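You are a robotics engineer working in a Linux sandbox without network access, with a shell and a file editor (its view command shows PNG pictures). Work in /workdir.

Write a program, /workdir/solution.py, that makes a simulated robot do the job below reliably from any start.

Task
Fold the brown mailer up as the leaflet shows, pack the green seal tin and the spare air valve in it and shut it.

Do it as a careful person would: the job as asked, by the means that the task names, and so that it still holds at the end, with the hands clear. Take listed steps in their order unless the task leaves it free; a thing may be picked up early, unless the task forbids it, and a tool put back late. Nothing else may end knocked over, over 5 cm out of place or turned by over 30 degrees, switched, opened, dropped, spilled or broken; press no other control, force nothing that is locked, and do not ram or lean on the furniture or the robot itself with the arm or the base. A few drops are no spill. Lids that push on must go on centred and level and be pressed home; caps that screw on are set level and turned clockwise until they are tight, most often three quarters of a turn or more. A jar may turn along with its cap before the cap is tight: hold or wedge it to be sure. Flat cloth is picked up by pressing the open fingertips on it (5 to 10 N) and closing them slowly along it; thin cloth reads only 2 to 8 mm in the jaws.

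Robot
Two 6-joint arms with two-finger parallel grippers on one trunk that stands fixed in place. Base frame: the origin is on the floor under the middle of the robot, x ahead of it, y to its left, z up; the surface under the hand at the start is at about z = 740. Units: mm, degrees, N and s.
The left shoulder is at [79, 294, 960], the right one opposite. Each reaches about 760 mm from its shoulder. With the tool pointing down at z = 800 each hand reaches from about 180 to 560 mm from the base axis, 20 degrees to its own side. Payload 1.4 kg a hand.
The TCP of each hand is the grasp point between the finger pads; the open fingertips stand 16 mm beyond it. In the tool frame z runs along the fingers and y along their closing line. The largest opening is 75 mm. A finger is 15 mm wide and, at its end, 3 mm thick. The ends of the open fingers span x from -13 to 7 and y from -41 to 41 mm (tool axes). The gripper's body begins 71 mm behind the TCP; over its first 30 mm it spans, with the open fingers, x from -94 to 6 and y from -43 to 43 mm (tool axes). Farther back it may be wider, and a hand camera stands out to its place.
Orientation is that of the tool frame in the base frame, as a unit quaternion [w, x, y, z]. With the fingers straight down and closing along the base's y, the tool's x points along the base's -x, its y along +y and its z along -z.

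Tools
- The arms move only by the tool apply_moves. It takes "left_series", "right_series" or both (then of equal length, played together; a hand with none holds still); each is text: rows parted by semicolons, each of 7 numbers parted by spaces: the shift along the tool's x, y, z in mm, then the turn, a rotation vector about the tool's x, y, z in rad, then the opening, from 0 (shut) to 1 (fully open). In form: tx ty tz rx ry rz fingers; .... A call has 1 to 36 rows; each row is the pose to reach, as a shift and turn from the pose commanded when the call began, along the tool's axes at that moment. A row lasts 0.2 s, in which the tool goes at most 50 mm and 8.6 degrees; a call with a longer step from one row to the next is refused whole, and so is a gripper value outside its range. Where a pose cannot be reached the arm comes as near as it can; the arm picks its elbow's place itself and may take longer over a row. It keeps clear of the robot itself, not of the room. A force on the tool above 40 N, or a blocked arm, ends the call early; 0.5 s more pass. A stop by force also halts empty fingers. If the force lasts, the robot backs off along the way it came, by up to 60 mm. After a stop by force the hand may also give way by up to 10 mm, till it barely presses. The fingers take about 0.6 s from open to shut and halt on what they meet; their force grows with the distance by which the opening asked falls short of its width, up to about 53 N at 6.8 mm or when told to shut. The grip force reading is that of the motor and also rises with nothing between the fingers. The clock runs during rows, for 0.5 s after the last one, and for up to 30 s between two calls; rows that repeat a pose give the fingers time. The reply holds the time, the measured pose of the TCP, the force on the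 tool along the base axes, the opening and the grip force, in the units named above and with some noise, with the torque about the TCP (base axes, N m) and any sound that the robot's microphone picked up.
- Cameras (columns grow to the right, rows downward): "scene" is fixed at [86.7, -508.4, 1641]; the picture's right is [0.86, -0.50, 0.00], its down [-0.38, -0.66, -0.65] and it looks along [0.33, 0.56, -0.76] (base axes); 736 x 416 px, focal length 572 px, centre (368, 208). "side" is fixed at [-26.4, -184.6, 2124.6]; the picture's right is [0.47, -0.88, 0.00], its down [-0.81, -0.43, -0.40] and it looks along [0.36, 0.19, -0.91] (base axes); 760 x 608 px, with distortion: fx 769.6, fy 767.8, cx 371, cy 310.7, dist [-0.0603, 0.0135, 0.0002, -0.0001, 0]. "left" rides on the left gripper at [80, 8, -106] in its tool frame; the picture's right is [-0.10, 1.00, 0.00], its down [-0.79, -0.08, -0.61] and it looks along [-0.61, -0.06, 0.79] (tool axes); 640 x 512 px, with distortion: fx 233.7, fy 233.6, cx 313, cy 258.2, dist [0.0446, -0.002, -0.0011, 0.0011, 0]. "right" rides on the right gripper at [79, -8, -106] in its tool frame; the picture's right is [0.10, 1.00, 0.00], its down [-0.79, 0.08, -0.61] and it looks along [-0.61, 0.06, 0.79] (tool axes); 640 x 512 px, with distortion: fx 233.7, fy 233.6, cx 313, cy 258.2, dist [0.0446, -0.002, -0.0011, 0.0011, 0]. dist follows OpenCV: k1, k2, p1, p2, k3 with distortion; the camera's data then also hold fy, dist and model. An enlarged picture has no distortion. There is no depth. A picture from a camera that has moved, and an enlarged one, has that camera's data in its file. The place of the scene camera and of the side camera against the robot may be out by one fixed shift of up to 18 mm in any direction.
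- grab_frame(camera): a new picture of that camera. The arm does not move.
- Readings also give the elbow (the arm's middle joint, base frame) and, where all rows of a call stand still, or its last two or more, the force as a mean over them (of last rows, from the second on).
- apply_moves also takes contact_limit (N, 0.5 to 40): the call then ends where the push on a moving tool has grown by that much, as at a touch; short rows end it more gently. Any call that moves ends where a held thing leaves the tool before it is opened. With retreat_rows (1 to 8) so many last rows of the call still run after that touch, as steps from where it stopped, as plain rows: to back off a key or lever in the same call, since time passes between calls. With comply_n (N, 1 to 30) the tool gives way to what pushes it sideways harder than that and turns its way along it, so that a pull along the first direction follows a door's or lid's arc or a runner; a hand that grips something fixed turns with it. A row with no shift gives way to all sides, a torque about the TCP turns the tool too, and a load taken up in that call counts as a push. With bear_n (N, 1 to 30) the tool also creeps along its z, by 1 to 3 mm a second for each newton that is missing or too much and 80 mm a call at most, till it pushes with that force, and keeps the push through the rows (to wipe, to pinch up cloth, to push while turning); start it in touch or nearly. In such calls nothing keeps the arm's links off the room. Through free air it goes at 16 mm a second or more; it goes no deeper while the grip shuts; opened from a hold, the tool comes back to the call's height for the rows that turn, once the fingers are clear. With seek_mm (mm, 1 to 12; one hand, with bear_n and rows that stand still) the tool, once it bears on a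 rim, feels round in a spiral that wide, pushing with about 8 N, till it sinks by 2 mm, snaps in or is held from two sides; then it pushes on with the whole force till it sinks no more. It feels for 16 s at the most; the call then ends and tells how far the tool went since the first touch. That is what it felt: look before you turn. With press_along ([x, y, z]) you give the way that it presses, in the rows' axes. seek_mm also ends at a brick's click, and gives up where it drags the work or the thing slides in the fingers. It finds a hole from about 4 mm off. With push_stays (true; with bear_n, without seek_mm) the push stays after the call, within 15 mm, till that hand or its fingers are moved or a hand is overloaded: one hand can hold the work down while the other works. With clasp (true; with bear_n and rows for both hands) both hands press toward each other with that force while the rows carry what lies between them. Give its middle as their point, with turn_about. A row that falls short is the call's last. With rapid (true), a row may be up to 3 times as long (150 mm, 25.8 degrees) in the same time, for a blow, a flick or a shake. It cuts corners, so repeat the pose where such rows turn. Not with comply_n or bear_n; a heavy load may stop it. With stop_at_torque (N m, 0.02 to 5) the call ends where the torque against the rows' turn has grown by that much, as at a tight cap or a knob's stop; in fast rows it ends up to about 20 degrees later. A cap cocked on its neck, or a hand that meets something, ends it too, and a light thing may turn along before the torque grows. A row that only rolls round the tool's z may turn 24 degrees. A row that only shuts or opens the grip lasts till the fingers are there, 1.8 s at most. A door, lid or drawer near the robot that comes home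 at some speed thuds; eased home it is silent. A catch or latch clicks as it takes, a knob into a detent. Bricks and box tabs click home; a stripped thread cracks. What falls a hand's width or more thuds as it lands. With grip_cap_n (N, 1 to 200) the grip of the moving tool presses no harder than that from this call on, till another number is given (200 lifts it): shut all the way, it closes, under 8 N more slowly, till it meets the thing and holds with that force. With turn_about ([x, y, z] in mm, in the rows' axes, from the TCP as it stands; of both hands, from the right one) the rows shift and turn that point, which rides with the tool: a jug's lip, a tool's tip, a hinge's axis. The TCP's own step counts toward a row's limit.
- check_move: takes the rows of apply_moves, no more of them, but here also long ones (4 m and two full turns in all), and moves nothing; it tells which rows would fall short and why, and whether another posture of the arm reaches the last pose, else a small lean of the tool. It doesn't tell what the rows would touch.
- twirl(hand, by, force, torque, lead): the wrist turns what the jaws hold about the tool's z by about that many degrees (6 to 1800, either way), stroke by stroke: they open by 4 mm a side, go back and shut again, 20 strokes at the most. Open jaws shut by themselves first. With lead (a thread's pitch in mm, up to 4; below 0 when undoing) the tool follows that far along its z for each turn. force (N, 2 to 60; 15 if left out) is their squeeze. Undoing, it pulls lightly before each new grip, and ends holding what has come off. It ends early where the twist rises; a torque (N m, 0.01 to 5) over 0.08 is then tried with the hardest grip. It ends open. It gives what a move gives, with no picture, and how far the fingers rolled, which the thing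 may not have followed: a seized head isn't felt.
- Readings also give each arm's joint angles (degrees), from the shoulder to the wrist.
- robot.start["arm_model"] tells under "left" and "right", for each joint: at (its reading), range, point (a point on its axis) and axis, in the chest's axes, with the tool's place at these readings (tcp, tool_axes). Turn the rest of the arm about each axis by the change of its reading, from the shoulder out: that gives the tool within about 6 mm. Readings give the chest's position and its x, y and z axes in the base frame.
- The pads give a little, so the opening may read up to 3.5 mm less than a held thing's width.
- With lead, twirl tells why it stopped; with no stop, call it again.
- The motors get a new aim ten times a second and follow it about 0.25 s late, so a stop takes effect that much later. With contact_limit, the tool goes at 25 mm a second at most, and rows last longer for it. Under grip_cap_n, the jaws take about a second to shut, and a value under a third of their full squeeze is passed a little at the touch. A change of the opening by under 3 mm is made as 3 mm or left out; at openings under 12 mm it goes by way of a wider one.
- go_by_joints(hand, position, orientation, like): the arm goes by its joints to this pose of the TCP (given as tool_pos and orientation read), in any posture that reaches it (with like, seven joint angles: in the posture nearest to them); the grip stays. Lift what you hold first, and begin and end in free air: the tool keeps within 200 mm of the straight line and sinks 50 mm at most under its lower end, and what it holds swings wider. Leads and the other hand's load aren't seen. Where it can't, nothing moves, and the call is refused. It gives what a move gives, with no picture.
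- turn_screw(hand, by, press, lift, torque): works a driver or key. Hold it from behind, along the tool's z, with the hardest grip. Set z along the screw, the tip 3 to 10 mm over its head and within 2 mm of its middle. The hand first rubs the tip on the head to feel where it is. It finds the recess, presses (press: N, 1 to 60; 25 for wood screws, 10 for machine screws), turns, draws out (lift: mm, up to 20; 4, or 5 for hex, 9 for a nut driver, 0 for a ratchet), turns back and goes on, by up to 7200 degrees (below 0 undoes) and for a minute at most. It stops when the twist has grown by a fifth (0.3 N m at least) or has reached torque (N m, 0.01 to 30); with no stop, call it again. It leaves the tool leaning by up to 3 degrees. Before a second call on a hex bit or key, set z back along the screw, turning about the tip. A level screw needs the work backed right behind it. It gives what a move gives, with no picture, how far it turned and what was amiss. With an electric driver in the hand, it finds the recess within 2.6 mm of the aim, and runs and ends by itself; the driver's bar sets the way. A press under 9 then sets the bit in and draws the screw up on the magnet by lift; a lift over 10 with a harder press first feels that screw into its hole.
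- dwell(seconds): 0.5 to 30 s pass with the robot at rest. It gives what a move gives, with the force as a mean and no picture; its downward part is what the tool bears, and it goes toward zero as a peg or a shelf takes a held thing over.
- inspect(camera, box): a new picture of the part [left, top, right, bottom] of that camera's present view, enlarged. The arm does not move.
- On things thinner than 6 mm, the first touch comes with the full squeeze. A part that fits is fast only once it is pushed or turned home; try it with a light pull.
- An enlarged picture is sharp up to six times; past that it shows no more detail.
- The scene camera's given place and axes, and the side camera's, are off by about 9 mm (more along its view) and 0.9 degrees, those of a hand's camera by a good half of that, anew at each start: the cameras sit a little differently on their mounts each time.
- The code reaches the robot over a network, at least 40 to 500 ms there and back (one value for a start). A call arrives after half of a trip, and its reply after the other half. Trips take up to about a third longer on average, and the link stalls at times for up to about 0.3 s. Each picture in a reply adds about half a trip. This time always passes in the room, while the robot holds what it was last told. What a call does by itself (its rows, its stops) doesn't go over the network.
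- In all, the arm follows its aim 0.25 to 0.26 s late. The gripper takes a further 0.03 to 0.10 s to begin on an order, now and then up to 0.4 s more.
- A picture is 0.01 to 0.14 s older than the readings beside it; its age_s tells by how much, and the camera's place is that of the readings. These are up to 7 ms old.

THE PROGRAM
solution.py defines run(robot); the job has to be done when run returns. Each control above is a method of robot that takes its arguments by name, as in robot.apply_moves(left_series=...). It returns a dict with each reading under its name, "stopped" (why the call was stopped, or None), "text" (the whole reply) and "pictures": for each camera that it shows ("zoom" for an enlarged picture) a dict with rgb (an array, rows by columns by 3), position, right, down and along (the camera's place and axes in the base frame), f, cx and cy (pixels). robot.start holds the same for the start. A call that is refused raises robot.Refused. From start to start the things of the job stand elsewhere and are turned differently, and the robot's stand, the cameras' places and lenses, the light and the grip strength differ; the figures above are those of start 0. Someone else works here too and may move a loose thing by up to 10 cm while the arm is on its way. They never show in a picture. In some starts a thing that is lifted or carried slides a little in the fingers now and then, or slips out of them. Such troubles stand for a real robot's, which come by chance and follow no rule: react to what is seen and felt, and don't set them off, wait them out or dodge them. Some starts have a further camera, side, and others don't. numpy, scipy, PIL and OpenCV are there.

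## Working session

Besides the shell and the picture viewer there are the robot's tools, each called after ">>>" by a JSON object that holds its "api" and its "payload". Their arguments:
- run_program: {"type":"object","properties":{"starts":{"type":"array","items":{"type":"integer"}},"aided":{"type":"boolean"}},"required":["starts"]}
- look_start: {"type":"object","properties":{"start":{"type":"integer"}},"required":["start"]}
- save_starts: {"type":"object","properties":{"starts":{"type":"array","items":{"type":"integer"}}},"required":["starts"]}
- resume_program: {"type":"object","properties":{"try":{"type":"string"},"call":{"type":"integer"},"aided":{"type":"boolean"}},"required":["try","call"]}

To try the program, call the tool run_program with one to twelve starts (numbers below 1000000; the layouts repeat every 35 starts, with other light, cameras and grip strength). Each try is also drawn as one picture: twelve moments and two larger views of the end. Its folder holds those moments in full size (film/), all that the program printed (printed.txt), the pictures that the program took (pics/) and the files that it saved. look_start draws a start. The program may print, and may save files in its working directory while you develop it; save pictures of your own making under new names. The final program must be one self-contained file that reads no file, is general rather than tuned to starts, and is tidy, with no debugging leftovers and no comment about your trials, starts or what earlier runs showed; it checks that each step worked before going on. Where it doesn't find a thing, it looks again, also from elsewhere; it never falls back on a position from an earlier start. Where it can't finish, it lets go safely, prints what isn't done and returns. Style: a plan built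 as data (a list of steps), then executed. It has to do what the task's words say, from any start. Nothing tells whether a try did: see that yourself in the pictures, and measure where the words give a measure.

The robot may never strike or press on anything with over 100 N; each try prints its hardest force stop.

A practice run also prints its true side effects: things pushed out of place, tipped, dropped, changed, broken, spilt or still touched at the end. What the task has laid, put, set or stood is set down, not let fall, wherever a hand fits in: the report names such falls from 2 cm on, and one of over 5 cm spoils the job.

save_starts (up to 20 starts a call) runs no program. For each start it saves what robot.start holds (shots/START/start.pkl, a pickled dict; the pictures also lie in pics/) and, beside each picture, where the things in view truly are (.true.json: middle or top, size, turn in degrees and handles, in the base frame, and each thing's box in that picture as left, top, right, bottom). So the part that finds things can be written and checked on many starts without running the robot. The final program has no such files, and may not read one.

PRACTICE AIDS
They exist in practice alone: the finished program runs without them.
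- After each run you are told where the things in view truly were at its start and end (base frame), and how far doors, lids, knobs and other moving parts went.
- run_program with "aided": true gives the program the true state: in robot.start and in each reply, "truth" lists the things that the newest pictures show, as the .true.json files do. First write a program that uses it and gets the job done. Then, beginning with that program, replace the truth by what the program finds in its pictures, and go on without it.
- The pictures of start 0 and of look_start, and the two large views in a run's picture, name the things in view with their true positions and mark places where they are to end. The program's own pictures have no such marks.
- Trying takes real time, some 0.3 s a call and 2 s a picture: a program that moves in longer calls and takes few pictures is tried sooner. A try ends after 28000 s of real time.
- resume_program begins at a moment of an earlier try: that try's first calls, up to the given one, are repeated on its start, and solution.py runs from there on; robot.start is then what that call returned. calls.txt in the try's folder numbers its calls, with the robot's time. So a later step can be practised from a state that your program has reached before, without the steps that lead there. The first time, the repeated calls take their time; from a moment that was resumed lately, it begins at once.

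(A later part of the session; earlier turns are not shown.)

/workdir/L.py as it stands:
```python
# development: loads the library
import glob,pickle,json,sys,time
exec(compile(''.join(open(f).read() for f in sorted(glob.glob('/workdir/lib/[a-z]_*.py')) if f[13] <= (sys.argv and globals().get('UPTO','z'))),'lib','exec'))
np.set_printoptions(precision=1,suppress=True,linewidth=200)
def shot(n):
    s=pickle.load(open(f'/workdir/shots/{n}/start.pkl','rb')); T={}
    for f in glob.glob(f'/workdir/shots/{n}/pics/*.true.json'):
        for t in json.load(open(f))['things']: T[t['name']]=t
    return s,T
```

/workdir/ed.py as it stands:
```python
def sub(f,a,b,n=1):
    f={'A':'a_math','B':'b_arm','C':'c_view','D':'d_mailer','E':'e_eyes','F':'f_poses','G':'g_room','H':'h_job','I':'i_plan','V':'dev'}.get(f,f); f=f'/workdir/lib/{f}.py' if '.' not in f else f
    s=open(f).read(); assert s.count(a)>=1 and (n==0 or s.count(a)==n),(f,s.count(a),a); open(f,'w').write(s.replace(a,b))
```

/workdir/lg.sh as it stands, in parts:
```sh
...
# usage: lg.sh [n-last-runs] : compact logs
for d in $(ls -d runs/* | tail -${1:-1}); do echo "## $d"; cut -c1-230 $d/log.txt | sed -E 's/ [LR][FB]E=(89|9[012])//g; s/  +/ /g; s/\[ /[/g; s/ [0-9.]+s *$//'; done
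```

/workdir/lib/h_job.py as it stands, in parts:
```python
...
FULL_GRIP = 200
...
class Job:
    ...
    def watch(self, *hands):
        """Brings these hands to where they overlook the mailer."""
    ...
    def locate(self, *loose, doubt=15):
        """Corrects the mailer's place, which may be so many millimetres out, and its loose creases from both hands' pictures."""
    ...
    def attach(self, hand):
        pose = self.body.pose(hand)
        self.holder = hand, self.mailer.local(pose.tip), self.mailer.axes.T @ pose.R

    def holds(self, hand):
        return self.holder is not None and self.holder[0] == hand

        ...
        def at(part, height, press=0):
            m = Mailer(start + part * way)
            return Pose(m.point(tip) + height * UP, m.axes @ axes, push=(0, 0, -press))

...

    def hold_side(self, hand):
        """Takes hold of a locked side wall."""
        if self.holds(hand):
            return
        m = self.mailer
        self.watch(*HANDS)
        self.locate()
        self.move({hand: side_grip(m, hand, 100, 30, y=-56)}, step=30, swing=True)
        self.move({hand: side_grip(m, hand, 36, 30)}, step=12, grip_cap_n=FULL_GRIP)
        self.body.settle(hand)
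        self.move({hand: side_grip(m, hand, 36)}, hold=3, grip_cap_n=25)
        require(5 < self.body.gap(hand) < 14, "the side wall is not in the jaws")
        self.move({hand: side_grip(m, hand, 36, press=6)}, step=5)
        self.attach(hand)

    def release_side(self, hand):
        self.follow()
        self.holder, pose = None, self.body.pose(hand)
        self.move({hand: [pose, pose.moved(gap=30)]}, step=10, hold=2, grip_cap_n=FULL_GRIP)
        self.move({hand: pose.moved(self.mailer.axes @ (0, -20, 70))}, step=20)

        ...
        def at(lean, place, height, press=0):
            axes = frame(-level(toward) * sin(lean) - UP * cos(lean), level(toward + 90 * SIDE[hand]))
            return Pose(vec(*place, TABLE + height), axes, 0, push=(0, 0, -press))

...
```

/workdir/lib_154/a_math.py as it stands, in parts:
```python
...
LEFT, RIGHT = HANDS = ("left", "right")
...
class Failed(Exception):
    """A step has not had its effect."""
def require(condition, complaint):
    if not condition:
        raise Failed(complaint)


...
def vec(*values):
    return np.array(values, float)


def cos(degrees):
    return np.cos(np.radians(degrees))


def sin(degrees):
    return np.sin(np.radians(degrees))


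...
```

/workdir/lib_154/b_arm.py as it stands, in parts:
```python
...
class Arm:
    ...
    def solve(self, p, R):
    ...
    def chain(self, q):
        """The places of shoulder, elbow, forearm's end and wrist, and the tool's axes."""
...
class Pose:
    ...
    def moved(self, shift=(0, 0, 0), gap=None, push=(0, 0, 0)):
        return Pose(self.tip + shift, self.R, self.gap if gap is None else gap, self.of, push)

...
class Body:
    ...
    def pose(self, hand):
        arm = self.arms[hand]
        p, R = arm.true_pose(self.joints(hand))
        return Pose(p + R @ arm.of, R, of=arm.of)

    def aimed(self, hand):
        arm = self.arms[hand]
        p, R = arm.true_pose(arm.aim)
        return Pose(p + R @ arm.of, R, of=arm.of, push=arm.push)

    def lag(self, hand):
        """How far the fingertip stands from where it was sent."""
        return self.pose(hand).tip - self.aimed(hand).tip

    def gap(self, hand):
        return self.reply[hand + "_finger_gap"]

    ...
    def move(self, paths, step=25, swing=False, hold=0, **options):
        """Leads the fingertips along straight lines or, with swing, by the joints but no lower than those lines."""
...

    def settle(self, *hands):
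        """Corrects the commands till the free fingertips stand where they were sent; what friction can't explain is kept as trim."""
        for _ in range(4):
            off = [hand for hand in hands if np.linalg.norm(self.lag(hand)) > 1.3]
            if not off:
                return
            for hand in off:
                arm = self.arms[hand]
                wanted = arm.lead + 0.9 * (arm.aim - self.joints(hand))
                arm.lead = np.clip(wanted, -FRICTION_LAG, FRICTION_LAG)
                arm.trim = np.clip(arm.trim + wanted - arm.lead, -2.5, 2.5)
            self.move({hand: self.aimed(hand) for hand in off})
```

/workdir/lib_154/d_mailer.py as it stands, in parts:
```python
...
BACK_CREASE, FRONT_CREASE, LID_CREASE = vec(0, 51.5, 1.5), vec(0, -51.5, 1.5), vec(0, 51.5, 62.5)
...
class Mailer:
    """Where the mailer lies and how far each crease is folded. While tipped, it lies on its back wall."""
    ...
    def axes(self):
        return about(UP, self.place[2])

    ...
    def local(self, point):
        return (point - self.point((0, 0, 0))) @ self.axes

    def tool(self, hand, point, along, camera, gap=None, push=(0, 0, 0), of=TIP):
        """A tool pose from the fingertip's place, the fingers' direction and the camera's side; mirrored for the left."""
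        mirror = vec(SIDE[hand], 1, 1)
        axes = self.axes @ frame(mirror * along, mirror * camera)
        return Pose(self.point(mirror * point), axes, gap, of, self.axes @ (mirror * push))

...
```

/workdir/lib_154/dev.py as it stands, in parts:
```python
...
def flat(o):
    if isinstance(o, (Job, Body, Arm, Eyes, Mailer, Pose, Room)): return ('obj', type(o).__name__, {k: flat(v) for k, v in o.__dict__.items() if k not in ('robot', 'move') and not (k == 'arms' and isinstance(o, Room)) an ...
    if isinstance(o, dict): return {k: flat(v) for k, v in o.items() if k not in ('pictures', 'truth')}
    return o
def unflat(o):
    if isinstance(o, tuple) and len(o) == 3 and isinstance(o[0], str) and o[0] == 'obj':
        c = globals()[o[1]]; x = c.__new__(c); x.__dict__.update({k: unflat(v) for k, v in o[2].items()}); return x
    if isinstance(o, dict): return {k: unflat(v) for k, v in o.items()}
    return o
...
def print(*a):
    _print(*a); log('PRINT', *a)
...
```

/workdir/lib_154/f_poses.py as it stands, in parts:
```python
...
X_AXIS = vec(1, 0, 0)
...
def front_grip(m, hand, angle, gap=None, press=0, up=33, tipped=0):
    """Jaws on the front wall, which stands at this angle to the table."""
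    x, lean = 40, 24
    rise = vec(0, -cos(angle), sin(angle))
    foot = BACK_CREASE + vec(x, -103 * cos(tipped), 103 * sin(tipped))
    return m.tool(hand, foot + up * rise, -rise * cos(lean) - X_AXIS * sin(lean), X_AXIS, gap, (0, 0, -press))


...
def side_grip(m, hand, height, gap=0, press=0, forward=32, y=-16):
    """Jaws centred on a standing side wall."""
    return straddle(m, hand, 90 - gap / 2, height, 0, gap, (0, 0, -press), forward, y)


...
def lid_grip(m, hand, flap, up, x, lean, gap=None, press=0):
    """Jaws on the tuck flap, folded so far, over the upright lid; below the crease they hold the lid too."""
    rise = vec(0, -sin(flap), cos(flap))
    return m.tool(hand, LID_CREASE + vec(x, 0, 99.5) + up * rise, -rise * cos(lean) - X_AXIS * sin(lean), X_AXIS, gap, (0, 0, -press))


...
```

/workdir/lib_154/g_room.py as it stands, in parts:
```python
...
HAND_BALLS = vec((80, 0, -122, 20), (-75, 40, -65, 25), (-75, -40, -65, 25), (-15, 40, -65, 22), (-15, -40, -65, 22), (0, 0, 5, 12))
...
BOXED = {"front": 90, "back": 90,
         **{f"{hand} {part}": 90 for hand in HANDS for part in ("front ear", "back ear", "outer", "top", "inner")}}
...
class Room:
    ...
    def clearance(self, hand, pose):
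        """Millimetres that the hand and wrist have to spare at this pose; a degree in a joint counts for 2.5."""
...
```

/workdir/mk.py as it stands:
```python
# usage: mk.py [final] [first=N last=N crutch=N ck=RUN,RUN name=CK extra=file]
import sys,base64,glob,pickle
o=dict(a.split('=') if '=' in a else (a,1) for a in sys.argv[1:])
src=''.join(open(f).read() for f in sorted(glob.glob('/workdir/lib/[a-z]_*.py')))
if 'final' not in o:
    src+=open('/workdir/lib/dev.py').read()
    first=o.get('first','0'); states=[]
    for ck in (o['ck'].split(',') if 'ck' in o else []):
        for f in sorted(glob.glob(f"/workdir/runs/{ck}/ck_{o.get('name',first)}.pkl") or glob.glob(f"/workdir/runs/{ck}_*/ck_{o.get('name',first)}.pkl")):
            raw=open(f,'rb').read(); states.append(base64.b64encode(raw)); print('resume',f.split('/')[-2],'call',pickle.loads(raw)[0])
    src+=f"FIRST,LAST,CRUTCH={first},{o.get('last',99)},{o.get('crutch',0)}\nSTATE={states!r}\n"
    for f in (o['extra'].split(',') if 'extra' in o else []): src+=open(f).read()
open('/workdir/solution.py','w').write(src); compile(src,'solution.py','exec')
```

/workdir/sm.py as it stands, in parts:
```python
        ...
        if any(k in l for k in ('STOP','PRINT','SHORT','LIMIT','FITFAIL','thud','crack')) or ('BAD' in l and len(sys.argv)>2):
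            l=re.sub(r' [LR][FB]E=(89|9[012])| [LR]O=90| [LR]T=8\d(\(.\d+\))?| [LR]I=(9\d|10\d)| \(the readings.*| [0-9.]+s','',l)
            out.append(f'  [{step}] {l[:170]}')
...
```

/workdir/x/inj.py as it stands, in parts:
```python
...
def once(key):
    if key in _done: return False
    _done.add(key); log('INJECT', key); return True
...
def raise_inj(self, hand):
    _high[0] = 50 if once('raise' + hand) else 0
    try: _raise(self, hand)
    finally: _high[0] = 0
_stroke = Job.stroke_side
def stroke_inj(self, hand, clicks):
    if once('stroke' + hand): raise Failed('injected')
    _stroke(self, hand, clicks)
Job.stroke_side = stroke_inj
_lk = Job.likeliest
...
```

```bash
cd /workdir; cat > /tmp/c.py <<'E'
exec(open('/workdir/L.py').read())
import glob,pickle
exec(open('/workdir/lib/dev.py').read().split("def flat(o)")[1].join(["def flat(o)",""]).split("def checkpoint")[0])
T=[]
for f in sorted(glob.glob('/workdir/runs/15[256]_*/ck_*.pkl')+glob.glob('/workdir/runs/14[2-8]_*/ck_*.pkl')):
    J=unflat(pickle.load(open(f,'rb'))[1])
    for h in HANDS:
        t=J.body.arms[h].trim; T.append(t)
        if abs(t).max()>1.15: print(f[14:],h,t.round(1))
print(len(T),np.percentile(np.abs(T),[50,90,99],axis=0).round(2))
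for f in sorted(glob.glob('/workdir/runs/15[25]_*/ck_17.pkl')+glob.glob('/workdir/runs/142_*/ck_17.pkl')):
    J=unflat(pickle.load(open(f,'rb'))[1]); J.room.arms=J.body.arms
    out=[]
    for n in (LEFT,'wings','flap'):
        m=Mailer(J.stations[n],BOXED); p=side_grip(m,LEFT,42,forward=45,y=-10)
        out+= [n,[round(J.room.clearance(LEFT,q)) for q in (p,p.moved(-75*p.R[:,2]))]]
    print(f.split('/')[-2],*out)
E
python3 /tmp/c.py
```

```text
152_start93/ck_12.pkl left [-0.3  0.  -0.  -1.3  0.3 -0.2]
152_start93/ck_13.pkl left [-0.3  0.  -0.  -1.3  0.3 -0.2]
152_start93/ck_14.pkl left [-0.3  0.  -0.  -1.3  0.3 -0.2]
156_start15/ck_11.pkl right [ 0.4  0.9  0.4 -2.5  2.5 -0.5]
156_start20/ck_11.pkl right [-0.   0.8  0.  -2.5  2.  -1.1]
1238 [[0.1 0.1 0.1 0.1 0.  0.1]
 [0.2 0.2 0.3 0.6 0.2 0.2]
 [0.3 0.4 0.7 0.9 0.4 0.5]]
142_start21 left [121, 31] wings [96, 14] flap [114, 89]
142_start24 left [121, 31] wings [85, -9] flap [114, 89]
142_start26 left [112, 6] wings [96, 9] flap [114, 89]
142_start27 left [111, 5] wings [55, -9] flap [66, 89]
142_start29 left [113, 7] wings [96, 31] flap [114, 89]
142_start30 left [121, 31] wings [96, 31] flap [114, 89]
142_start31 left [118, 19] wings [96, 31] flap [114, 89]
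142_start34 left [116, 31] wings [65, -9] flap [97, 89]
152_start100 left [121, 31] wings [96, 31] flap [114, 89]
152_start70 left [121, 31] wings [96, 31] flap [114, 89]
152_start71 left [117, 16] wings [96, 31] flap [114, 89]
152_start72 left [111, 13] wings [27, -9] flap [68, 89]
152_start73 left [116, 13] wings [96, 31] flap [114, 89]
152_start80 left [122, 39] wings [98, 39] flap [114, 89]
152_start88 left [108, 28] wings [93, 10] flap [95, 89]
152_start89 left [96, 29] wings [79, -9] flap [91, 89]
152_start92 left [121, 31] wings [96, 31] flap [114, 89]
152_start93 left [120, 28] wings [51, -9] flap [114, 89]
152_start95 left [121, 31] wings [96, 31] flap [114, 89]
152_start98 left [119, 24] wings [95, 12] flap [114, 89]
155_start123 left [108, 28] wings [93, 10] flap [95, 89]
155_start79 left [121, 31] wings [96, 31] flap [114, 89]
155_start84 left [84, -9] wings [95, 20] flap [101, 86]
```

```bash
cd /workdir; cat > /tmp/c.py <<'E'
exec(open('/workdir/L.py').read())
import glob,pickle
exec(open('/workdir/lib/dev.py').read().split("def flat(o)")[1].join(["def flat(o)",""]).split("def checkpoint")[0])
R={}
for f in sorted(glob.glob('/workdir/runs/15[25]_*/ck_17.pkl')+glob.glob('/workdir/runs/142_*/ck_17.pkl')):
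    J=unflat(pickle.load(open(f,'rb'))[1]); J.room.arms=J.body.arms
    for n in (LEFT,'wings','flap'):
        m=Mailer(J.stations[n],BOXED)
        for fw in (40,42,45):
            p=side_grip(m,LEFT,42,forward=fw,y=-12)
            R.setdefault((n,fw),[]).append([round(J.room.clearance(LEFT,q)) for q in (p,p.moved(m.axes@(0,-15,40)),p.moved(m.axes@(0,-25,50)),p.moved(m.axes@(0,-20,70)),p.moved(m.axes@(0,-40,70)))])
for k,v in R.items(): print(k,np.min(v,0),np.median(v,0))
E
python3 /tmp/c.py
```

```text
('left', 40) [76 59 39 51 51] [129. 105.  88.  95.  58.]
('left', 42) [85 55 36 45 41] [124. 101.  85.  91.  55.]
('left', 45) [80 51 31 41 25] [118. 100.  80.  90.  50.]
('wings', 40) [31  2 11 51 51] [106. 100.  80.  90.  51.]
('wings', 42) [28 -2  1 41 41] [101.  96.  77.  87.  47.]
('wings', 45) [ 23  -6 -15  25  25] [95. 92. 72. 82. 42.]
('flap', 40) [ 61  86  97 102 110] [127. 123. 118. 126. 114.]
('flap', 42) [ 63  89 100 105 104] [121. 117. 113. 120. 108.]
('flap', 45) [ 67  93 100 108  96] [113. 108. 104. 111. 100.]
```

```bash
cd /workdir; cat > /tmp/e.py <<'E'
from ed import sub
s=open('/workdir/lib/h_job.py').read()
def between(a,b): 
    i=s.index(a); return s[i:s.index(b,i)]
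sub('H', between('    def hold_side(self','    def release_side('), '''    def hold_side(self, hand):
        """Takes hold of a locked side wall; on the finished tray the hand leans farther forward, clear of the wings."""
        if self.holds(hand):
            return
        m = self.mailer
        height, forward, y = (42, 42, -12) if len(self.locked) == 2 else (36, 32, -16)
        self.watch(*HANDS)
        self.locate()
        self.move({hand: side_grip(m, hand, height + 66, 30, 0, forward, y - 40)}, step=30, swing=True)
        self.move({hand: side_grip(m, hand, height, 30, 0, forward, y)}, step=12, grip_cap_n=FULL_GRIP)
        self.body.settle(hand)
        self.move({hand: side_grip(m, hand, height, 0, 0, forward, y)}, hold=3, grip_cap_n=25)
        require(5 < self.body.gap(hand) < 14, "the side wall is not in the jaws")
        self.move({hand: side_grip(m, hand, height, 0, 6, forward, y)}, step=5)
        self.attach(hand)

''')
sub('B','''    def settle(self, *hands):
        """Corrects the commands till the free fingertips stand where they were sent; what friction can't explain is kept as trim."""
''','''    def settle(self, *hands):
        """Corrects the commands till the fingertips stand where they were sent.

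        What friction can't explain is kept as trim, unless the hand still falls short and so must be touching something.
        """
        trims = {hand: self.arms[hand].trim for hand in hands}
''')
sub('B','''arm.lead, -2.5, 2.5)
            self.move({hand: self.aimed(hand) for hand in off})
''','''arm.lead, -1.3, 1.3)
            self.move({hand: self.aimed(hand) for hand in off})
        for hand in hands:
            if np.linalg.norm(self.lag(hand)) > 5:
                self.arms[hand].trim = trims[hand]
''')
sub('/workdir/x/inj.py','''    if once('stroke' + hand): raise Failed('injected')
    _stroke(self, hand, clicks)''','''    if once('stroke' + hand):
        _stroke(self, hand, -1); raise Failed('injected')
    _stroke(self, hand, clicks)''')
sub('/workdir/x/inj.py',"_high[0] = 50 if once('raise' + hand) else 0","_high[0] = 0")
E
python3 -c "exec(open('/tmp/e.py').read())"; python3 mk.py first=17 ck=156_start15,156_start27 extra=x/inj.py
```

```text
resume 156_start15 call 588
resume 156_start27 call 607
```

```bash
cd /workdir; python3 mk.py extra=x/inj.py
```

```text
(no output)
```

>>> {"api": "run_program", "payload": {"starts": [26,29,31,34], "aided": true}}

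```text
start 26: the program ran to its end; ended at 1056 s after 596 calls; force stops 0; side effects: none; picture: runs/157_start26/film.png
truly, at the start (base frame, mm): brown mailer middle [412.0, -95.0, 741.0], turned -125.0 degrees; green seal tin middle [382.0, 186.0, 748.0], turned 98.0 degrees; brown mailer inside top [415.0, -97.0, 743.0], turned -125.0 degrees; spare air valve middle [428.0, -342.0, 749.0], turned -18.0 degrees; brown mailer right inner wall middle [304.0, -252.0, 741.0], turned to -0.0 degrees (shut 90.0, open 0.0); brown mailer right wall top middle [322.0, -224.0, 741.0], turned to -0.0 degrees (shut 90.0, open 0.0); brown mailer right outer wall middle [342.0, -197.0, 741.0], turned to -0.0 degrees (shut 90.0, open 0.0); brown mailer right front ear middle [282.0, -141.0, 741.0], turned to -0.0 degrees (shut 90.0, open 0.0); brown mailer right back ear middle [414.0, -233.0, 741.0], turned to 0.0 degrees (shut 90.0, open 0.0); brown mailer front wall middle [345.0, -48.0, 741.0], turned to 0.0 degrees (shut 90.0, open 0.0); brown mailer left front ear middle [410.0, 44.0, 741.0], turned to -0.0 degrees (shut 90.0, open 0.0); brown mailer right lid wing middle [486.0, -273.0, 741.0], turned to 0.0 degrees (shut 90.0, open 0.0); brown mailer back wall middle [480.0, -141.0, 741.0], turned to -0.0 degrees (shut 90.0, open 0.0); brown mailer left outer wall middle [483.0, 7.0, 741.0], turned to -0.0 degrees (shut 90.0, open 0.0); brown mailer left wall top middle [502.0, 35.0, 741.0], turned to -0.0 degrees (shut 90.0, open 0.0); brown mailer left inner wall middle [521.0, 62.0, 741.0], turned to -0.0 degrees (shut 90.0, open 0.0)
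truly, at the end (base frame, mm): brown mailer middle [556.0, -141.0, 741.0], turned -123.0 degrees; green seal tin middle [564.0, -106.0, 751.0], turned 66.0 degrees; brown mailer inside top [560.0, -143.0, 743.0], turned -123.0 degrees; spare air valve middle [532.0, -164.0, 752.0], turned -37.0 degrees; brown mailer left front ear middle [581.0, -49.0, 771.0], turned to 89.5 degrees (shut 90.0, open 0.0); brown mailer front wall middle [513.0, -113.0, 772.0], turned to 89.6 degrees (shut 90.0, open 0.0); brown mailer right lid wing middle [517.0, -211.0, 830.0], turned to 93.7 degrees (shut 90.0, open 0.0); brown mailer tuck flap middle [529.0, -123.0, 889.0], turned to 42.3 degrees (shut 90.0, open 0.0); brown mailer right wall top middle [508.0, -217.0, 803.0], turned to 80.8 degrees (shut 90.0, open 0.0); brown mailer left wall top middle [605.0, -65.0, 803.0], turned to 81.0 degrees (shut 90.0, open 0.0); brown mailer right front ear middle [483.0, -201.0, 771.0], turned to 89.5 degrees (shut 90.0, open 0.0); brown mailer left lid wing middle [605.0, -74.0, 830.0], turned to 88.4 degrees (shut 90.0, open 0.0); brown mailer left outer wall middle [607.0, -62.0, 772.0], turned to 89.6 degrees (shut 90.0, open 0.0); brown mailer left inner wall middle [603.0, -68.0, 774.0], turned to 98.2 degrees (shut 90.0, open 0.0); brown mailer right outer wall middle [506.0, -219.0, 772.0], turned to 89.6 degrees (shut 90.0, open 0.0); brown mailer right inner wall middle [510.0, -213.0, 774.0], turned to 98.5 degrees (shut 90.0, open 0.0)
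truly, parts that move: brown mailer right inner wall turns from 90 (shut) to 0 (open) degrees: -0 at the start, -0.1 to 111.4 on the way, 98.5 at the end; brown mailer right wall top turns from 90 (shut) to 0 (open) degrees: -0 at the start, -0.1 to 98.3 on the way, 80.8 at the end; brown mailer right outer wall turns from 90 (shut) to 0 (open) degrees: -0 at the start, -1.7 to 90.4 on the way, 89.6 at the end; brown mailer right front ear turns from 90 (shut) to 0 (open) degrees: -0 at the start, -22.3 to 164.5 on the way, 89.5 at the end; brown mailer right back ear turns from 90 (shut) to 0 (open) degrees: 0 at the start, -0.1 to 149.6 on the way, 89.5 at the end; brown mailer front wall turns from 90 (shut) to 0 (open) degrees: 0 at the start, -0.8 to 146.2 on the way, 89.6 at the end; brown mailer left front ear turns from 90 (shut) to 0 (open) degrees: -0 at the start, -22.3 to 165.2 on the way, 89.5 at the end; brown mailer right lid wing turns from 90 (shut) to 0 (open) degrees: 0 at the start, 0 to 160.7 on the way, 93.7 at the end
locking the right side: injected
locking the left side: injected
fold the tuck flap: injected
tuck the flap in: the lid gives way before the flap is bent
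tuck the flap in: the side wall is not in the jaws
tuck the flap in: the mailer has slipped
NOT DONE 18 tuck the flap in

start 29: the program ran to its end; ended at 552 s after 326 calls; force stops 3, the hardest at 57 N; side effects: none; picture: runs/157_start29/film.png
truly, at the start (base frame, mm): brown mailer middle [479.0, -64.0, 741.0], turned 42.0 degrees; green seal tin middle [459.0, 358.0, 748.0], turned -131.0 degrees; brown mailer inside top [476.0, -61.0, 743.0], turned 42.0 degrees; spare air valve middle [514.0, -292.0, 749.0], turned -132.0 degrees; brown mailer tuck flap middle [318.0, 113.0, 741.0], turned to -0.0 degrees (shut 90.0, open 0.0); brown mailer lid middle [370.0, 56.0, 741.0], turned to -0.0 degrees (shut 90.0, open 0.0); brown mailer right lid wing middle [447.0, 126.0, 741.0], turned to 0.0 degrees (shut 90.0, open 0.0); brown mailer left lid wing middle [293.0, -14.0, 741.0], turned to 0.0 degrees (shut 90.0, open 0.0); brown mailer back wall middle [424.0, -3.0, 741.0], turned to -0.0 degrees (shut 90.0, open 0.0); brown mailer right back ear middle [508.0, 71.0, 741.0], turned to 0.0 degrees (shut 90.0, open 0.0); brown mailer left back ear middle [341.0, -80.0, 741.0], turned to 0.0 degrees (shut 90.0, open 0.0); brown mailer right outer wall middle [571.0, 19.0, 741.0], turned to -0.0 degrees (shut 90.0, open 0.0); brown mailer left outer wall middle [387.0, -147.0, 741.0], turned to -0.0 degrees (shut 90.0, open 0.0); brown mailer right wall top middle [596.0, 42.0, 741.0], turned to -0.0 degrees (shut 90.0, open 0.0); brown mailer left wall top middle [362.0, -170.0, 741.0], turned to -0.0 degrees (shut 90.0, open 0.0); brown mailer left inner wall middle [338.0, -192.0, 741.0], turned to -0.0 degrees (shut 90.0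, open 0.0)
truly, at the end (base frame, mm): brown mailer middle [434.0, 10.0, 741.0], turned -87.0 degrees; green seal tin middle [459.0, 358.0, 748.0], turned -131.0 degrees; brown mailer inside top [438.0, 10.0, 743.0], turned -87.0 degrees; spare air valve middle [402.0, -414.0, 749.0], turned 179.0 degrees; brown mailer left front ear middle [398.0, 97.0, 772.0], turned to 92.1 degrees (shut 90.0, open 0.0); brown mailer left back ear middle [466.0, 101.0, 775.0], turned to 90.9 degrees (shut 90.0, open 0.0); brown mailer front wall middle [381.0, 6.0, 772.0], turned to 86.6 degrees (shut 90.0, open 0.0); brown mailer right inner wall middle [440.0, -93.0, 807.0], turned to 57.8 degrees (shut 90.0, open 0.0); brown mailer left outer wall middle [427.0, 133.0, 742.0], turned to 0.6 degrees (shut 90.0, open 0.0); brown mailer left lid wing middle [508.0, 118.0, 849.0], turned to 1.2 degrees (shut 90.0, open 0.0); brown mailer right front ear middle [408.0, -79.0, 772.0], turned to 96.6 degrees (shut 90.0, open 0.0); brown mailer left wall top middle [424.0, 167.0, 742.0], turned to 0.0 degrees (shut 90.0, open 0.0); brown mailer right wall top middle [442.0, -121.0, 793.0], turned to 49.6 degrees (shut 90.0, open 0.0); brown mailer right outer wall middle [441.0, -103.0, 765.0], turned to 51.3 degrees (shut 90.0, open 0.0); brown mailer left inner wall middle [422.0, 200.0, 743.0], turned to -0.0 degrees (shut 90.0, open 0.0); brown mailer back wall middle [493.0, 13.0, 771.0], turned to 75.1 degrees (shut 90.0, open 0.0)
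truly, parts that move: brown mailer tuck flap turns from 90 (shut) to 0 (open) degrees: -0 at the start, -0 to -0 on the way, 0 at the end; brown mailer lid turns from 90 (shut) to 0 (open) degrees: -0 at the start, -1.1 to 1.4 on the way, -0.9 at the end; brown mailer right lid wing turns from 90 (shut) to 0 (open) degrees: 0 at the start, 0 to 0.1 on the way, 0.1 at the end; brown mailer left lid wing turns from 90 (shut) to 0 (open) degrees: 0 at the start, 0 to 1.4 on the way, 1.2 at the end; brown mailer back wall turns from 90 (shut) to 0 (open) degrees: -0 at the start, -0 to 136.4 on the way, 75.1 at the end; brown mailer right back ear turns from 90 (shut) to 0 (open) degrees: 0 at the start, -0.1 to 157 on the way, 89.3 at the end; brown mailer left back ear turns from 90 (shut) to 0 (open) degrees: 0 at the start, -0.2 to 159.3 on the way, 90.9 at the end; brown mailer right outer wall turns from 90 (shut) to 0 (open) degrees: -0 at the start, -1.4 to 90.4 on the way, 51.3 at the end
locking the right side: injected
locking the right side: stopped in row 4 (right hand): the force on the tool passed its limit at 52 N (the readings are from after the stop); the commanded pose is now the measured one
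locking the right side: stopped in row 4 (right hand): the force on the tool passed its limit at 57 N (the readings are from after the stop); the commanded pose is now the measured one
locking the right side: stopped in row 4 (right hand): the force on the tool passed its limit at 57 N (the readings are from after the stop); the commanded pose is now the measured one
roll the right side in and lock it: the side wall's tab has not clicked
NOT DONE 10 roll the right side in and lock it

start 31: the program ran to its end; ended at 1034 s after 627 calls; force stops 1, the hardest at 53 N; side effects: none; picture: runs/157_start31/film.png
truly, at the start (base frame, mm): brown mailer middle [419.0, -37.0, 741.0], turned 47.0 degrees; green seal tin middle [404.0, 312.0, 748.0], turned -4.0 degrees; brown mailer inside top [416.0, -34.0, 743.0], turned 47.0 degrees; spare air valve middle [396.0, -347.0, 749.0], turned 24.0 degrees; brown mailer left outer wall middle [335.0, -128.0, 741.0], turned to -0.0 degrees (shut 90.0, open 0.0); brown mailer left wall top middle [312.0, -153.0, 741.0], turned to -0.0 degrees (shut 90.0, open 0.0); brown mailer left inner wall middle [289.0, -177.0, 741.0], turned to -0.0 degrees (shut 90.0, open 0.0); brown mailer left back ear middle [284.0, -65.0, 741.0], turned to 0.0 degrees (shut 90.0, open 0.0); brown mailer left front ear middle [402.0, -174.0, 741.0], turned to -0.0 degrees (shut 90.0, open 0.0); brown mailer lid middle [301.0, 74.0, 741.0], turned to -0.0 degrees (shut 90.0, open 0.0); brown mailer right lid wing middle [372.0, 150.0, 741.0], turned to 0.0 degrees (shut 90.0, open 0.0); brown mailer tuck flap middle [244.0, 126.0, 741.0], turned to -0.0 degrees (shut 90.0, open 0.0); brown mailer left lid wing middle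 [229.0, -3.0, 741.0], turned to 0.0 degrees (shut 90.0, open 0.0); brown mailer back wall middle [359.0, 19.0, 741.0], turned to -0.0 degrees (shut 90.0, open 0.0); brown mailer right back ear middle [437.0, 100.0, 741.0], turned to 0.0 degrees (shut 90.0, open 0.0); brown mailer front wall middle [479.0, -93.0, 741.0], turned to 0.0 degrees (shut 90.0, open 0.0)
truly, at the end (base frame, mm): brown mailer middle [566.0, -125.0, 741.0], turned -124.0 degrees; green seal tin middle [578.0, -93.0, 751.0], turned -36.0 degrees; brown mailer inside top [570.0, -127.0, 743.0], turned -124.0 degrees; spare air valve middle [542.0, -149.0, 752.0], turned -37.0 degrees; brown mailer left front ear middle [593.0, -34.0, 771.0], turned to 89.5 degrees (shut 90.0, open 0.0); brown mailer left lid wing middle [617.0, -60.0, 831.0], turned to 88.4 degrees (shut 90.0, open 0.0); brown mailer left wall top middle [617.0, -51.0, 803.0], turned to 82.2 degrees (shut 90.0, open 0.0); brown mailer tuck flap middle [540.0, -108.0, 891.0], turned to 41.8 degrees (shut 90.0, open 0.0); brown mailer left inner wall middle [615.0, -54.0, 774.0], turned to 97.0 degrees (shut 90.0, open 0.0); brown mailer left outer wall middle [619.0, -48.0, 772.0], turned to 89.6 degrees (shut 90.0, open 0.0); brown mailer front wall middle [523.0, -96.0, 772.0], turned to 89.6 degrees (shut 90.0, open 0.0); brown mailer left back ear middle [641.0, -67.0, 771.0], turned to 89.4 degrees (shut 90.0, open 0.0); brown mailer lid middle [586.0, -138.0, 844.0], turned to 35.2 degrees (shut 90.0, open 0.0); brown mailer back wall middle [609.0, -154.0, 772.0], turned to 89.6 degrees (shut 90.0, open 0.0); brown mailer right lid wing middle [525.0, -194.0, 831.0], turned to 93.9 degrees (shut 90.0, open 0.0); brown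 mailer right front ear middle [491.0, -183.0, 771.0], turned to 89.5 degrees (shut 90.0, open 0.0)
truly, parts that move: brown mailer left outer wall turns from 90 (shut) to 0 (open) degrees: -0 at the start, -1.3 to 90.4 on the way, 89.6 at the end; brown mailer left wall top turns from 90 (shut) to 0 (open) degrees: -0 at the start, -0 to 99.5 on the way, 82.2 at the end; brown mailer left inner wall turns from 90 (shut) to 0 (open) degrees: -0 at the start, -0 to 111.2 on the way, 97 at the end; brown mailer left back ear turns from 90 (shut) to 0 (open) degrees: 0 at the start, -0.2 to 158.1 on the way, 89.4 at the end; brown mailer left front ear turns from 90 (shut) to 0 (open) degrees: -0 at the start, -22.4 to 165.3 on the way, 89.5 at the end; brown mailer lid turns from 90 (shut) to 0 (open) degrees: -0 at the start, -1.1 to 61 on the way, 35.2 at the end; brown mailer right lid wing turns from 90 (shut) to 0 (open) degrees: 0 at the start, 0 to 161 on the way, 93.9 at the end; brown mailer tuck flap turns from 90 (shut) to 0 (open) degrees: -0 at the start, -1.7 to 75.7 on the way, 41.8 at the end
locking the right side: injected
locking the right side: stopped in row 4 (right hand): the force on the tool passed its limit at 53 N (the readings are from after the stop); the commanded pose is now the measured one
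locking the left side: injected
fold the tuck flap: injected
tuck the flap in: the lid gives way before the flap is bent
tuck the flap in: the side wall is not in the jaws
tuck the flap in: the side wall is not in the jaws
NOT DONE 18 tuck the flap in

start 34: the program ran to its end; ended at 939 s after 636 calls; force stops 1, the hardest at 58 N; side effects: none; picture: runs/157_start34/film.png
truly, at the start (base frame, mm): brown mailer middle [275.0, 27.0, 741.0], turned -107.0 degrees; green seal tin middle [394.0, 297.0, 748.0], turned 74.0 degrees; brown mailer inside top [279.0, 26.0, 743.0], turned -107.0 degrees; spare air valve middle [466.0, -250.0, 749.0], turned 15.0 degrees; leaflet middle [588.0, 402.0, 873.0], turned -90.0 degrees; brown mailer left inner wall middle [330.0, 210.0, 741.0], turned to -0.0 degrees (shut 90.0, open 0.0); brown mailer right inner wall middle [219.0, -155.0, 741.0], turned to -0.0 degrees (shut 90.0, open 0.0); brown mailer left wall top middle [321.0, 178.0, 741.0], turned to -0.0 degrees (shut 90.0, open 0.0); brown mailer right lid wing middle [400.0, -120.0, 741.0], turned to 0.0 degrees (shut 90.0, open 0.0); brown mailer right wall top middle [229.0, -124.0, 741.0], turned to -0.0 degrees (shut 90.0, open 0.0); brown mailer right back ear middle [319.0, -104.0, 741.0], turned to 0.0 degrees (shut 90.0, open 0.0)
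truly, at the end (base frame, mm): brown mailer middle [548.0, -107.0, 741.0], turned -123.0 degrees; green seal tin middle [561.0, -78.0, 751.0], turned 39.0 degrees; brown mailer inside top [552.0, -109.0, 743.0], turned -123.0 degrees; spare air valve middle [527.0, -132.0, 752.0], turned -37.0 degrees; brown mailer left front ear middle [574.0, -16.0, 771.0], turned to 89.5 degrees (shut 90.0, open 0.0); brown mailer left lid wing middle [597.0, -40.0, 827.0], turned to 88.6 degrees (shut 90.0, open 0.0); brown mailer left wall top middle [598.0, -32.0, 803.0], turned to 80.7 degrees (shut 90.0, open 0.0); brown mailer tuck flap middle [517.0, -86.0, 884.0], turned to 41.1 degrees (shut 90.0, open 0.0); brown mailer left inner wall middle [596.0, -35.0, 774.0], turned to 98.5 degrees (shut 90.0, open 0.0); brown mailer left outer wall middle [600.0, -29.0, 772.0], turned to 89.6 degrees (shut 90.0, open 0.0); brown mailer front wall middle [505.0, -79.0, 772.0], turned to 89.5 degrees (shut 90.0, open 0.0); brown mailer left back ear middle [622.0, -48.0, 771.0], turned to 89.5 degrees (shut 90.0, open 0.0); brown mailer lid middle [565.0, -118.0, 841.0], turned to 40.1 degrees (shut 90.0, open 0.0); brown mailer back wall middle [592.0, -136.0, 772.0], turned to 89.4 degrees (shut 90.0, open 0.0); brown mailer right lid wing middle [507.0, -176.0, 827.0], turned to 93.4 degrees (shut 90.0, open 0.0); brown mailer right wall top middle [499.0, -182.0, 803.0], turned to 82.3 degrees (shut 90.0, open 0.0)
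truly, parts that move: brown mailer left inner wall turns from 90 (shut) to 0 (open) degrees: -0 at the start, -0 to 111.3 on the way, 98.5 at the end; brown mailer right inner wall turns from 90 (shut) to 0 (open) degrees: -0 at the start, -0.1 to 110.7 on the way, 97 at the end; brown mailer left wall top turns from 90 (shut) to 0 (open) degrees: -0 at the start, -0 to 99.4 on the way, 80.7 at the end; brown mailer right lid wing turns from 90 (shut) to 0 (open) degrees: 0 at the start, 0 to 160.3 on the way, 93.4 at the end; brown mailer right wall top turns from 90 (shut) to 0 (open) degrees: -0 at the start, -0.1 to 98.3 on the way, 82.3 at the end; brown mailer right back ear turns from 90 (shut) to 0 (open) degrees: 0 at the start, -0.1 to 146.4 on the way, 89.4 at the end; brown mailer left outer wall turns from 90 (shut) to 0 (open) degrees: -0 at the start, -1.8 to 90.4 on the way, 89.6 at the end; brown mailer left front ear turns from 90 (shut) to 0 (open) degrees: -0 at the start, -20.3 to 165.2 on the way, 89.5 at the end
make room: the valve: the valve is not in the jaws
locking the right side: injected
locking the right side: stopped in row 4 (right hand): the force on the tool passed its limit at 58 N (the readings are from after the stop); the commanded pose is now the measured one
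locking the left side: injected
fold the tuck flap: injected
tuck the flap in: the lid gives way before the flap is bent
tuck the flap in: the side wall is not in the jaws
tuck the flap in: the side wall is not in the jaws
NOT DONE 18 tuck the flap in
```

```bash
cd /workdir; for s in 26 34; do echo "#### $s"; sed -n '/== 17 /,$p' runs/157_start$s/log.txt | sed -E 's/ +/ /g; s/ [LR][FB]E=(89|9[012])//g' | cut -c1-130 | head -22; done; sed -n '/== 10 /,$p' runs/157_start29/log.txt | sed -E 's/ +/ /g' | cut -c1-130 | head; ls runs/157_start29/film; cat > /tmp/c.py <<'E'
exec(open('/workdir/L.py').read())
import glob,pickle
exec(open('/workdir/lib/dev.py').read().split("def flat(o)")[1].join(["def flat(o)",""]).split("def checkpoint")[0])
J=unflat(pickle.load(open('/workdir/runs/157_start29/ck_10.pkl','rb'))[1]); J.room.arms=J.body.arms
m=J.mailer
def parts(hand,p):
    a=J.body.arms[hand]; q=a.solve(p.p,p.R); pts,_=a.chain(q)
    print(hand,'q',q.round(),'clear',round(J.room.clearance(hand,p)),'tip',m.local(p.tip).round(),'balls',[m.local(p.at(b[:3])).round().tolist() for b in HAND_BALLS[:5]],'chain',[m.local(x).round().tolist() for x in pts[2:]])
parts(LEFT,J.body.pose(LEFT))
parts(RIGHT,front_grip(m,RIGHT,85,40)); parts(RIGHT,front_grip(m, RIGHT, 85, 40, up=75).moved(m.axes @ (35, -10, 0)))
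E
python3 /tmp/c.py
```

```text
#### 26
 477 876 == 17 fold the tuck flap
 477 876 INJECT flap
 479 876 loc bring:1185 [405 -18 -89] err [-2 0 0] LW=96 mis 0.02 
 481 876 loc hold_side:1237 [405 -18 -89] err [-2 0 0] LW=96 mis 0.02 
 492 894 loc carry:1180 [ 438 -26 -111] err [-2 1 0] front=90 LW=87 mis 0.04 
 497 902 loc bring:1191 [ 438 -26 -111] err [-1 0 0] LW=87 flap=0(+1) mis 0.03 
 501 913 PRINT fold the tuck flap: injected
 510 924 loc bring:1185 [ 443 -28 -111] err [-3 -1 -1] LW=88 flap=-0(-0) mis 0.01 
 512 924 loc hold_side:1237 [ 443 -28 -111] err [-3 -1 -1] LW=88 mis 0.01 
 537 968 loc fold_flap:1851 [ 445 -31 -113] err [-2 0 0] LW=85 flap=33(-0) mis 0.03 
 537 968 == 18 tuck the flap in
 539 968 loc bring:1185 [ 445 -31 -113] err [-2 0 0] LW=85 flap=33(-1) mis 0.03 
 548 983 loc tuck_flap:1871 [ 476 -39 -110] err [0 6 0] front=90 lid=49(-21) LW=88 flap=54(+11) mis 0.10 BAD
 548 983 loc tuck_flap:1871 [ 476 -39 -110] err [-1 0 0] front=90 lid=49(+0) LW=88 flap=54(-1) mis 0.02 
 552 991 loc tuck_flap:1871 [ 502 -44 -110] err [-1 1 0] front=90 lid=62(+0) LW=88 flap=52(-1) mis 0.01 
 552 991 PRINT tuck the flap in: the lid gives way before the flap is bent
 561 1004 loc bring:1185 [ 502 -44 -110] err [-2 1 0] front=90 LW=88 flap=42(-1) mis 0.05 
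 563 1004 loc hold_side:1237 [ 502 -44 -110] err [-2 1 0] front=90 LW=88 mis 0.05 
 570 1017 PRINT tuck the flap in: the side wall is not in the jaws
 579 1029 loc bring:1185 [ 532 -91 -116] err [-2 2 -1] front=90 lid=36(-0) LW=88 flap=42(-1) mis 0.01 
 582 1032 loc hold_side:1237 [ 532 -91 -116] err [-1 1 -1] front=90 LW=88 mis 0.03 
 590 1047 PRINT tuck the flap in: the mailer has slipped
#### 34
 528 804 == 17 fold the tuck flap
 528 804 INJECT flap
 530 804 loc bring:1185 [385 20 -82] err [ 0 -4 0] LW=95 mis 0.01 
 532 804 loc hold_side:1237 [385 20 -82] err [ 0 -4 0] LW=95 mis 0.01 
 540 818 loc carry:1180 [ 437 -6 -108] err [-1 -5 0] LW=88 front=90 mis 0.02 
 545 823 loc bring:1191 [ 437 -6 -108] err [-2 -5 0] LW=88 front=90 flap=-0(-0) mis 0.01 
 549 833 PRINT fold the tuck flap: injected
 558 843 loc bring:1185 [ 446 -3 -108] err [ 0 -6 0] LW=88 flap=-0(-1) mis 0.02 
 560 843 loc hold_side:1237 [ 446 -3 -108] err [-2 -6 0] LW=88 mis 0.02 
 581 877 loc fold_flap:1851 [ 449 -5 -109] err [-3 -6 0] LW=85 flap=33(+1) mis 0.01 
 581 877 == 18 tuck the flap in
 583 877 loc bring:1185 [ 449 -5 -109] err [-1 -5 0] LW=85 flap=33(-0) mis 0.01 
 589 887 loc tuck_flap:1871 [ 472 -11 -108] err [-1 -6 -1] LW=88 front=90 lid=51(+1) flap=46(-1) mis 0.01 
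 593 891 loc tuck_flap:1871 [ 489 -15 -108] err [-3 -5 0] LW=89 front=90 lid=68(+4) flap=45(-2) mis 0.02 
 593 891 PRINT tuck the flap in: the lid gives way before the flap is bent
 602 901 loc bring:1185 [ 489 -15 -108] err [ 2 -7 0] LW=89 front=90 flap=41(-2) mis 0.01 BAD
 604 901 loc hold_side:1237 [ 489 -15 -108] err [-1 -8 0] LW=89 mis 0.01 BAD
 611 911 PRINT tuck the flap in: the side wall is not in the jaws
 620 920 loc bring:1185 [ 521 -60 -116] err [-5 -8 0] LW=89 front=90 lid=40(-1) flap=41(+1) mis 0.01 BAD
 623 922 loc hold_side:1237 [ 521 -60 -116] err [-4 -8 1] LW=89 front=90 mis 0.01 BAD
 630 931 PRINT tuck the flap in: the side wall is not in the jaws
 636 939 PRINT NOT DONE 18 tuck the flap in
 281 492 == 10 roll the right side in and lock it
 284 495 loc roll_side:1715 [428 7 -88] err [-1 2 0] front=86 RFE=96 mis 0.06 
 287 500 INJECT strokeright
 288 501 STOP stroke_side:1757 stopped in row 3 (right hand): the held thing left the tool; the commanded pose is now the measured
 292 507 PRINT locking the right side: injected
 298 514 loc retake_side:1723 [430 7 -88] err [-1 3 0] back=90(-1) RT=56 front=87 RI=58 mis 0.05 
 300 518 STOP straighten_walls:1734 stopped in row 4 (right hand): the force on the tool passed its limit at 52 N (the readings ar
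 301 519 PRINT locking the right side: stopped in row 4 (right hand): the force on the tool passed its limit at 52 N (the readings
 307 525 loc retake_side:1723 [431 8 -88] err [-2 2 0] back=90(-1) front=87 RFE=97 RI=58 mis 0.06 
 309 530 STOP straighten_walls:1734 stopped in row 4 (right hand): the force on the tool passed its limit at 57 N (the readings ar
00_0s.png
01_25s.png
02_54s.png
03_82s.png
04_108s.png
05_137s.png
06_188s.png
07_233s.png
08_290s.png
09_365s.png
10_457s.png
11_552s.png
left q [-38.  30. 128. -14.  27. -32.] clear 106 tip [-91.   9.  24.] balls [[-87.0, -145.0, 67.0], [-130.0, 4.0, 134.0], [-51.0, 6.0, 134.0], [-130.0, -39.0, 92.0], [-50.0, -37.0, 92.0]] chain [[-116.0, -121.0, 245.0], [-88.0, -87.0, 185.0]]
right q [ 37.  30. 113.  18.  17. -53.] clear 141 tip [ 40. -54.  34.] balls [[170.0, -62.0, 127.0], [5.0, -103.0, 135.0], [5.0, -24.0, 142.0], [60.0, -101.0, 110.0], [60.0, -21.0, 117.0]] chain [[88.0, -89.0, 288.0], [75.0, -70.0, 218.0]]
right q [ 34.  19. 118.  25.  18. -56.] clear 129 tip [ 75. -68.  76.] balls [[205.0, -76.0, 169.0], [40.0, -117.0, 176.0], [40.0, -37.0, 183.0], [95.0, -115.0, 152.0], [95.0, -35.0, 159.0]] chain [[122.0, -103.0, 330.0], [110.0, -84.0, 259.0]]
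```

```bash
cd /workdir; cat > /tmp/e.py <<'E'
from ed import sub
sub('F','''def front_grip(m, hand, angle, gap=None, press=0, up=33, tipped=0):
    """Jaws on the front wall, which stands at this angle to the table."""
    x, lean = 40, 24
''','''def front_grip(m, hand, angle, gap=None, press=0, up=33, tipped=0, x=40, lean=24):
    """Jaws on the front wall, which stands at this angle to the table."""
''')
sub('F','''def leaning(m, hand,''','''def tray_grip(m, gap=None, press=0, away=0):
    """The left jaws on the finished tray's front wall; they lean far out, clear of lid, wings and flap."""
    return front_grip(m, LEFT, 89, gap, press, 45 + away, 0, 38 + away / 2, 54)


def leaning(m, hand,''')
sub('F','''def lid_grip(m, hand, flap, up, x, lean, gap=None, press=0):
    """Jaws on the tuck flap, folded so far, over the upright lid; below the crease they hold the lid too."""
    rise = vec(0, -sin(flap), cos(flap))
    return m.tool(hand, LID_CREASE + vec(x, 0, 99.5) + up * rise, -rise * cos(lean) - X_AXIS * sin(lean), X_AXIS, gap, (0, 0, -press))
''','''def lid_grip(m, hand, flap, up, x, lean, gap=None, press=0, lid=0):
    """Jaws on the tuck flap, with flap and lid folded so far; below the crease they hold the lid too."""
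    crease, rise = LID_CREASE + vec(x, -99.5 * sin(lid), 99.5 * cos(lid)), vec(0, -sin(lid + flap), cos(lid + flap))
    return m.tool(hand, crease + up * rise, -rise * cos(lean) - X_AXIS * sin(lean), X_AXIS, gap, (0, 0, -press))
''')
E
python3 -c "exec(open('/tmp/e.py').read())"; cat > /tmp/c.py <<'E'
exec(open('/workdir/L.py').read())
import glob,pickle
exec(open('/workdir/lib/dev.py').read().split("def flat(o)")[1].join(["def flat(o)",""]).split("def checkpoint")[0])
R={}
for f in sorted(glob.glob('/workdir/runs/15[2567]_*/ck_9.pkl')+glob.glob('/workdir/runs/142_*/ck_17.pkl')):
    J=unflat(pickle.load(open(f,'rb'))[1]); J.room.arms=J.body.arms
    for n in (LEFT,'wings','flap'):
        m=Mailer(J.stations[n],BOXED)
        R.setdefault((n,'tray'),[]).append([round(J.room.clearance(LEFT,q)) for q in (tray_grip(m),tray_grip(m,away=30),tray_grip(m,away=55),front_grip(m,LEFT,89,up=42,x=42,lean=45),front_grip(m,LEFT,89,up=92,x=65,lean=45))])
    R.setdefault('fold',[]).append([round(J.room.clearance(RIGHT,lid_grip(m,RIGHT,fl,24,30,30,lid=l))) for l,fl in ((0,80),(-25,0),(-25,50),(-25,105),(-25,110),(-25,115),(-30,115),(-30,120),(0,75),(40,42))]+[round(J.room.clearance(RIGHT,lid_grip(m,RIGHT,fl,80,62,30,lid=l))) for l,fl in ((0,50),(0,75),(-5,75),(40,42))])
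for k,v in R.items(): print(k,np.min(v,0),np.median(v,0))
E
python3 /tmp/c.py
```

```text
('left', 'tray') [120 118 116 136 133] [126. 123. 121. 141. 138.]
('wings', 'tray') [41 40 43 54 57] [ 92.  92.  90. 105. 107.]
('flap', 'tray') [33 44 52 44 62] [70. 61. 53. 78. 67.]
fold [ 40 -28 160  37  11 -14  10 -14  68  15  97  51  58  15] [ 40. -28. 160.  38.  12. -13.  11. -13.  68.  15.  97.  52.  59.  15.]
```

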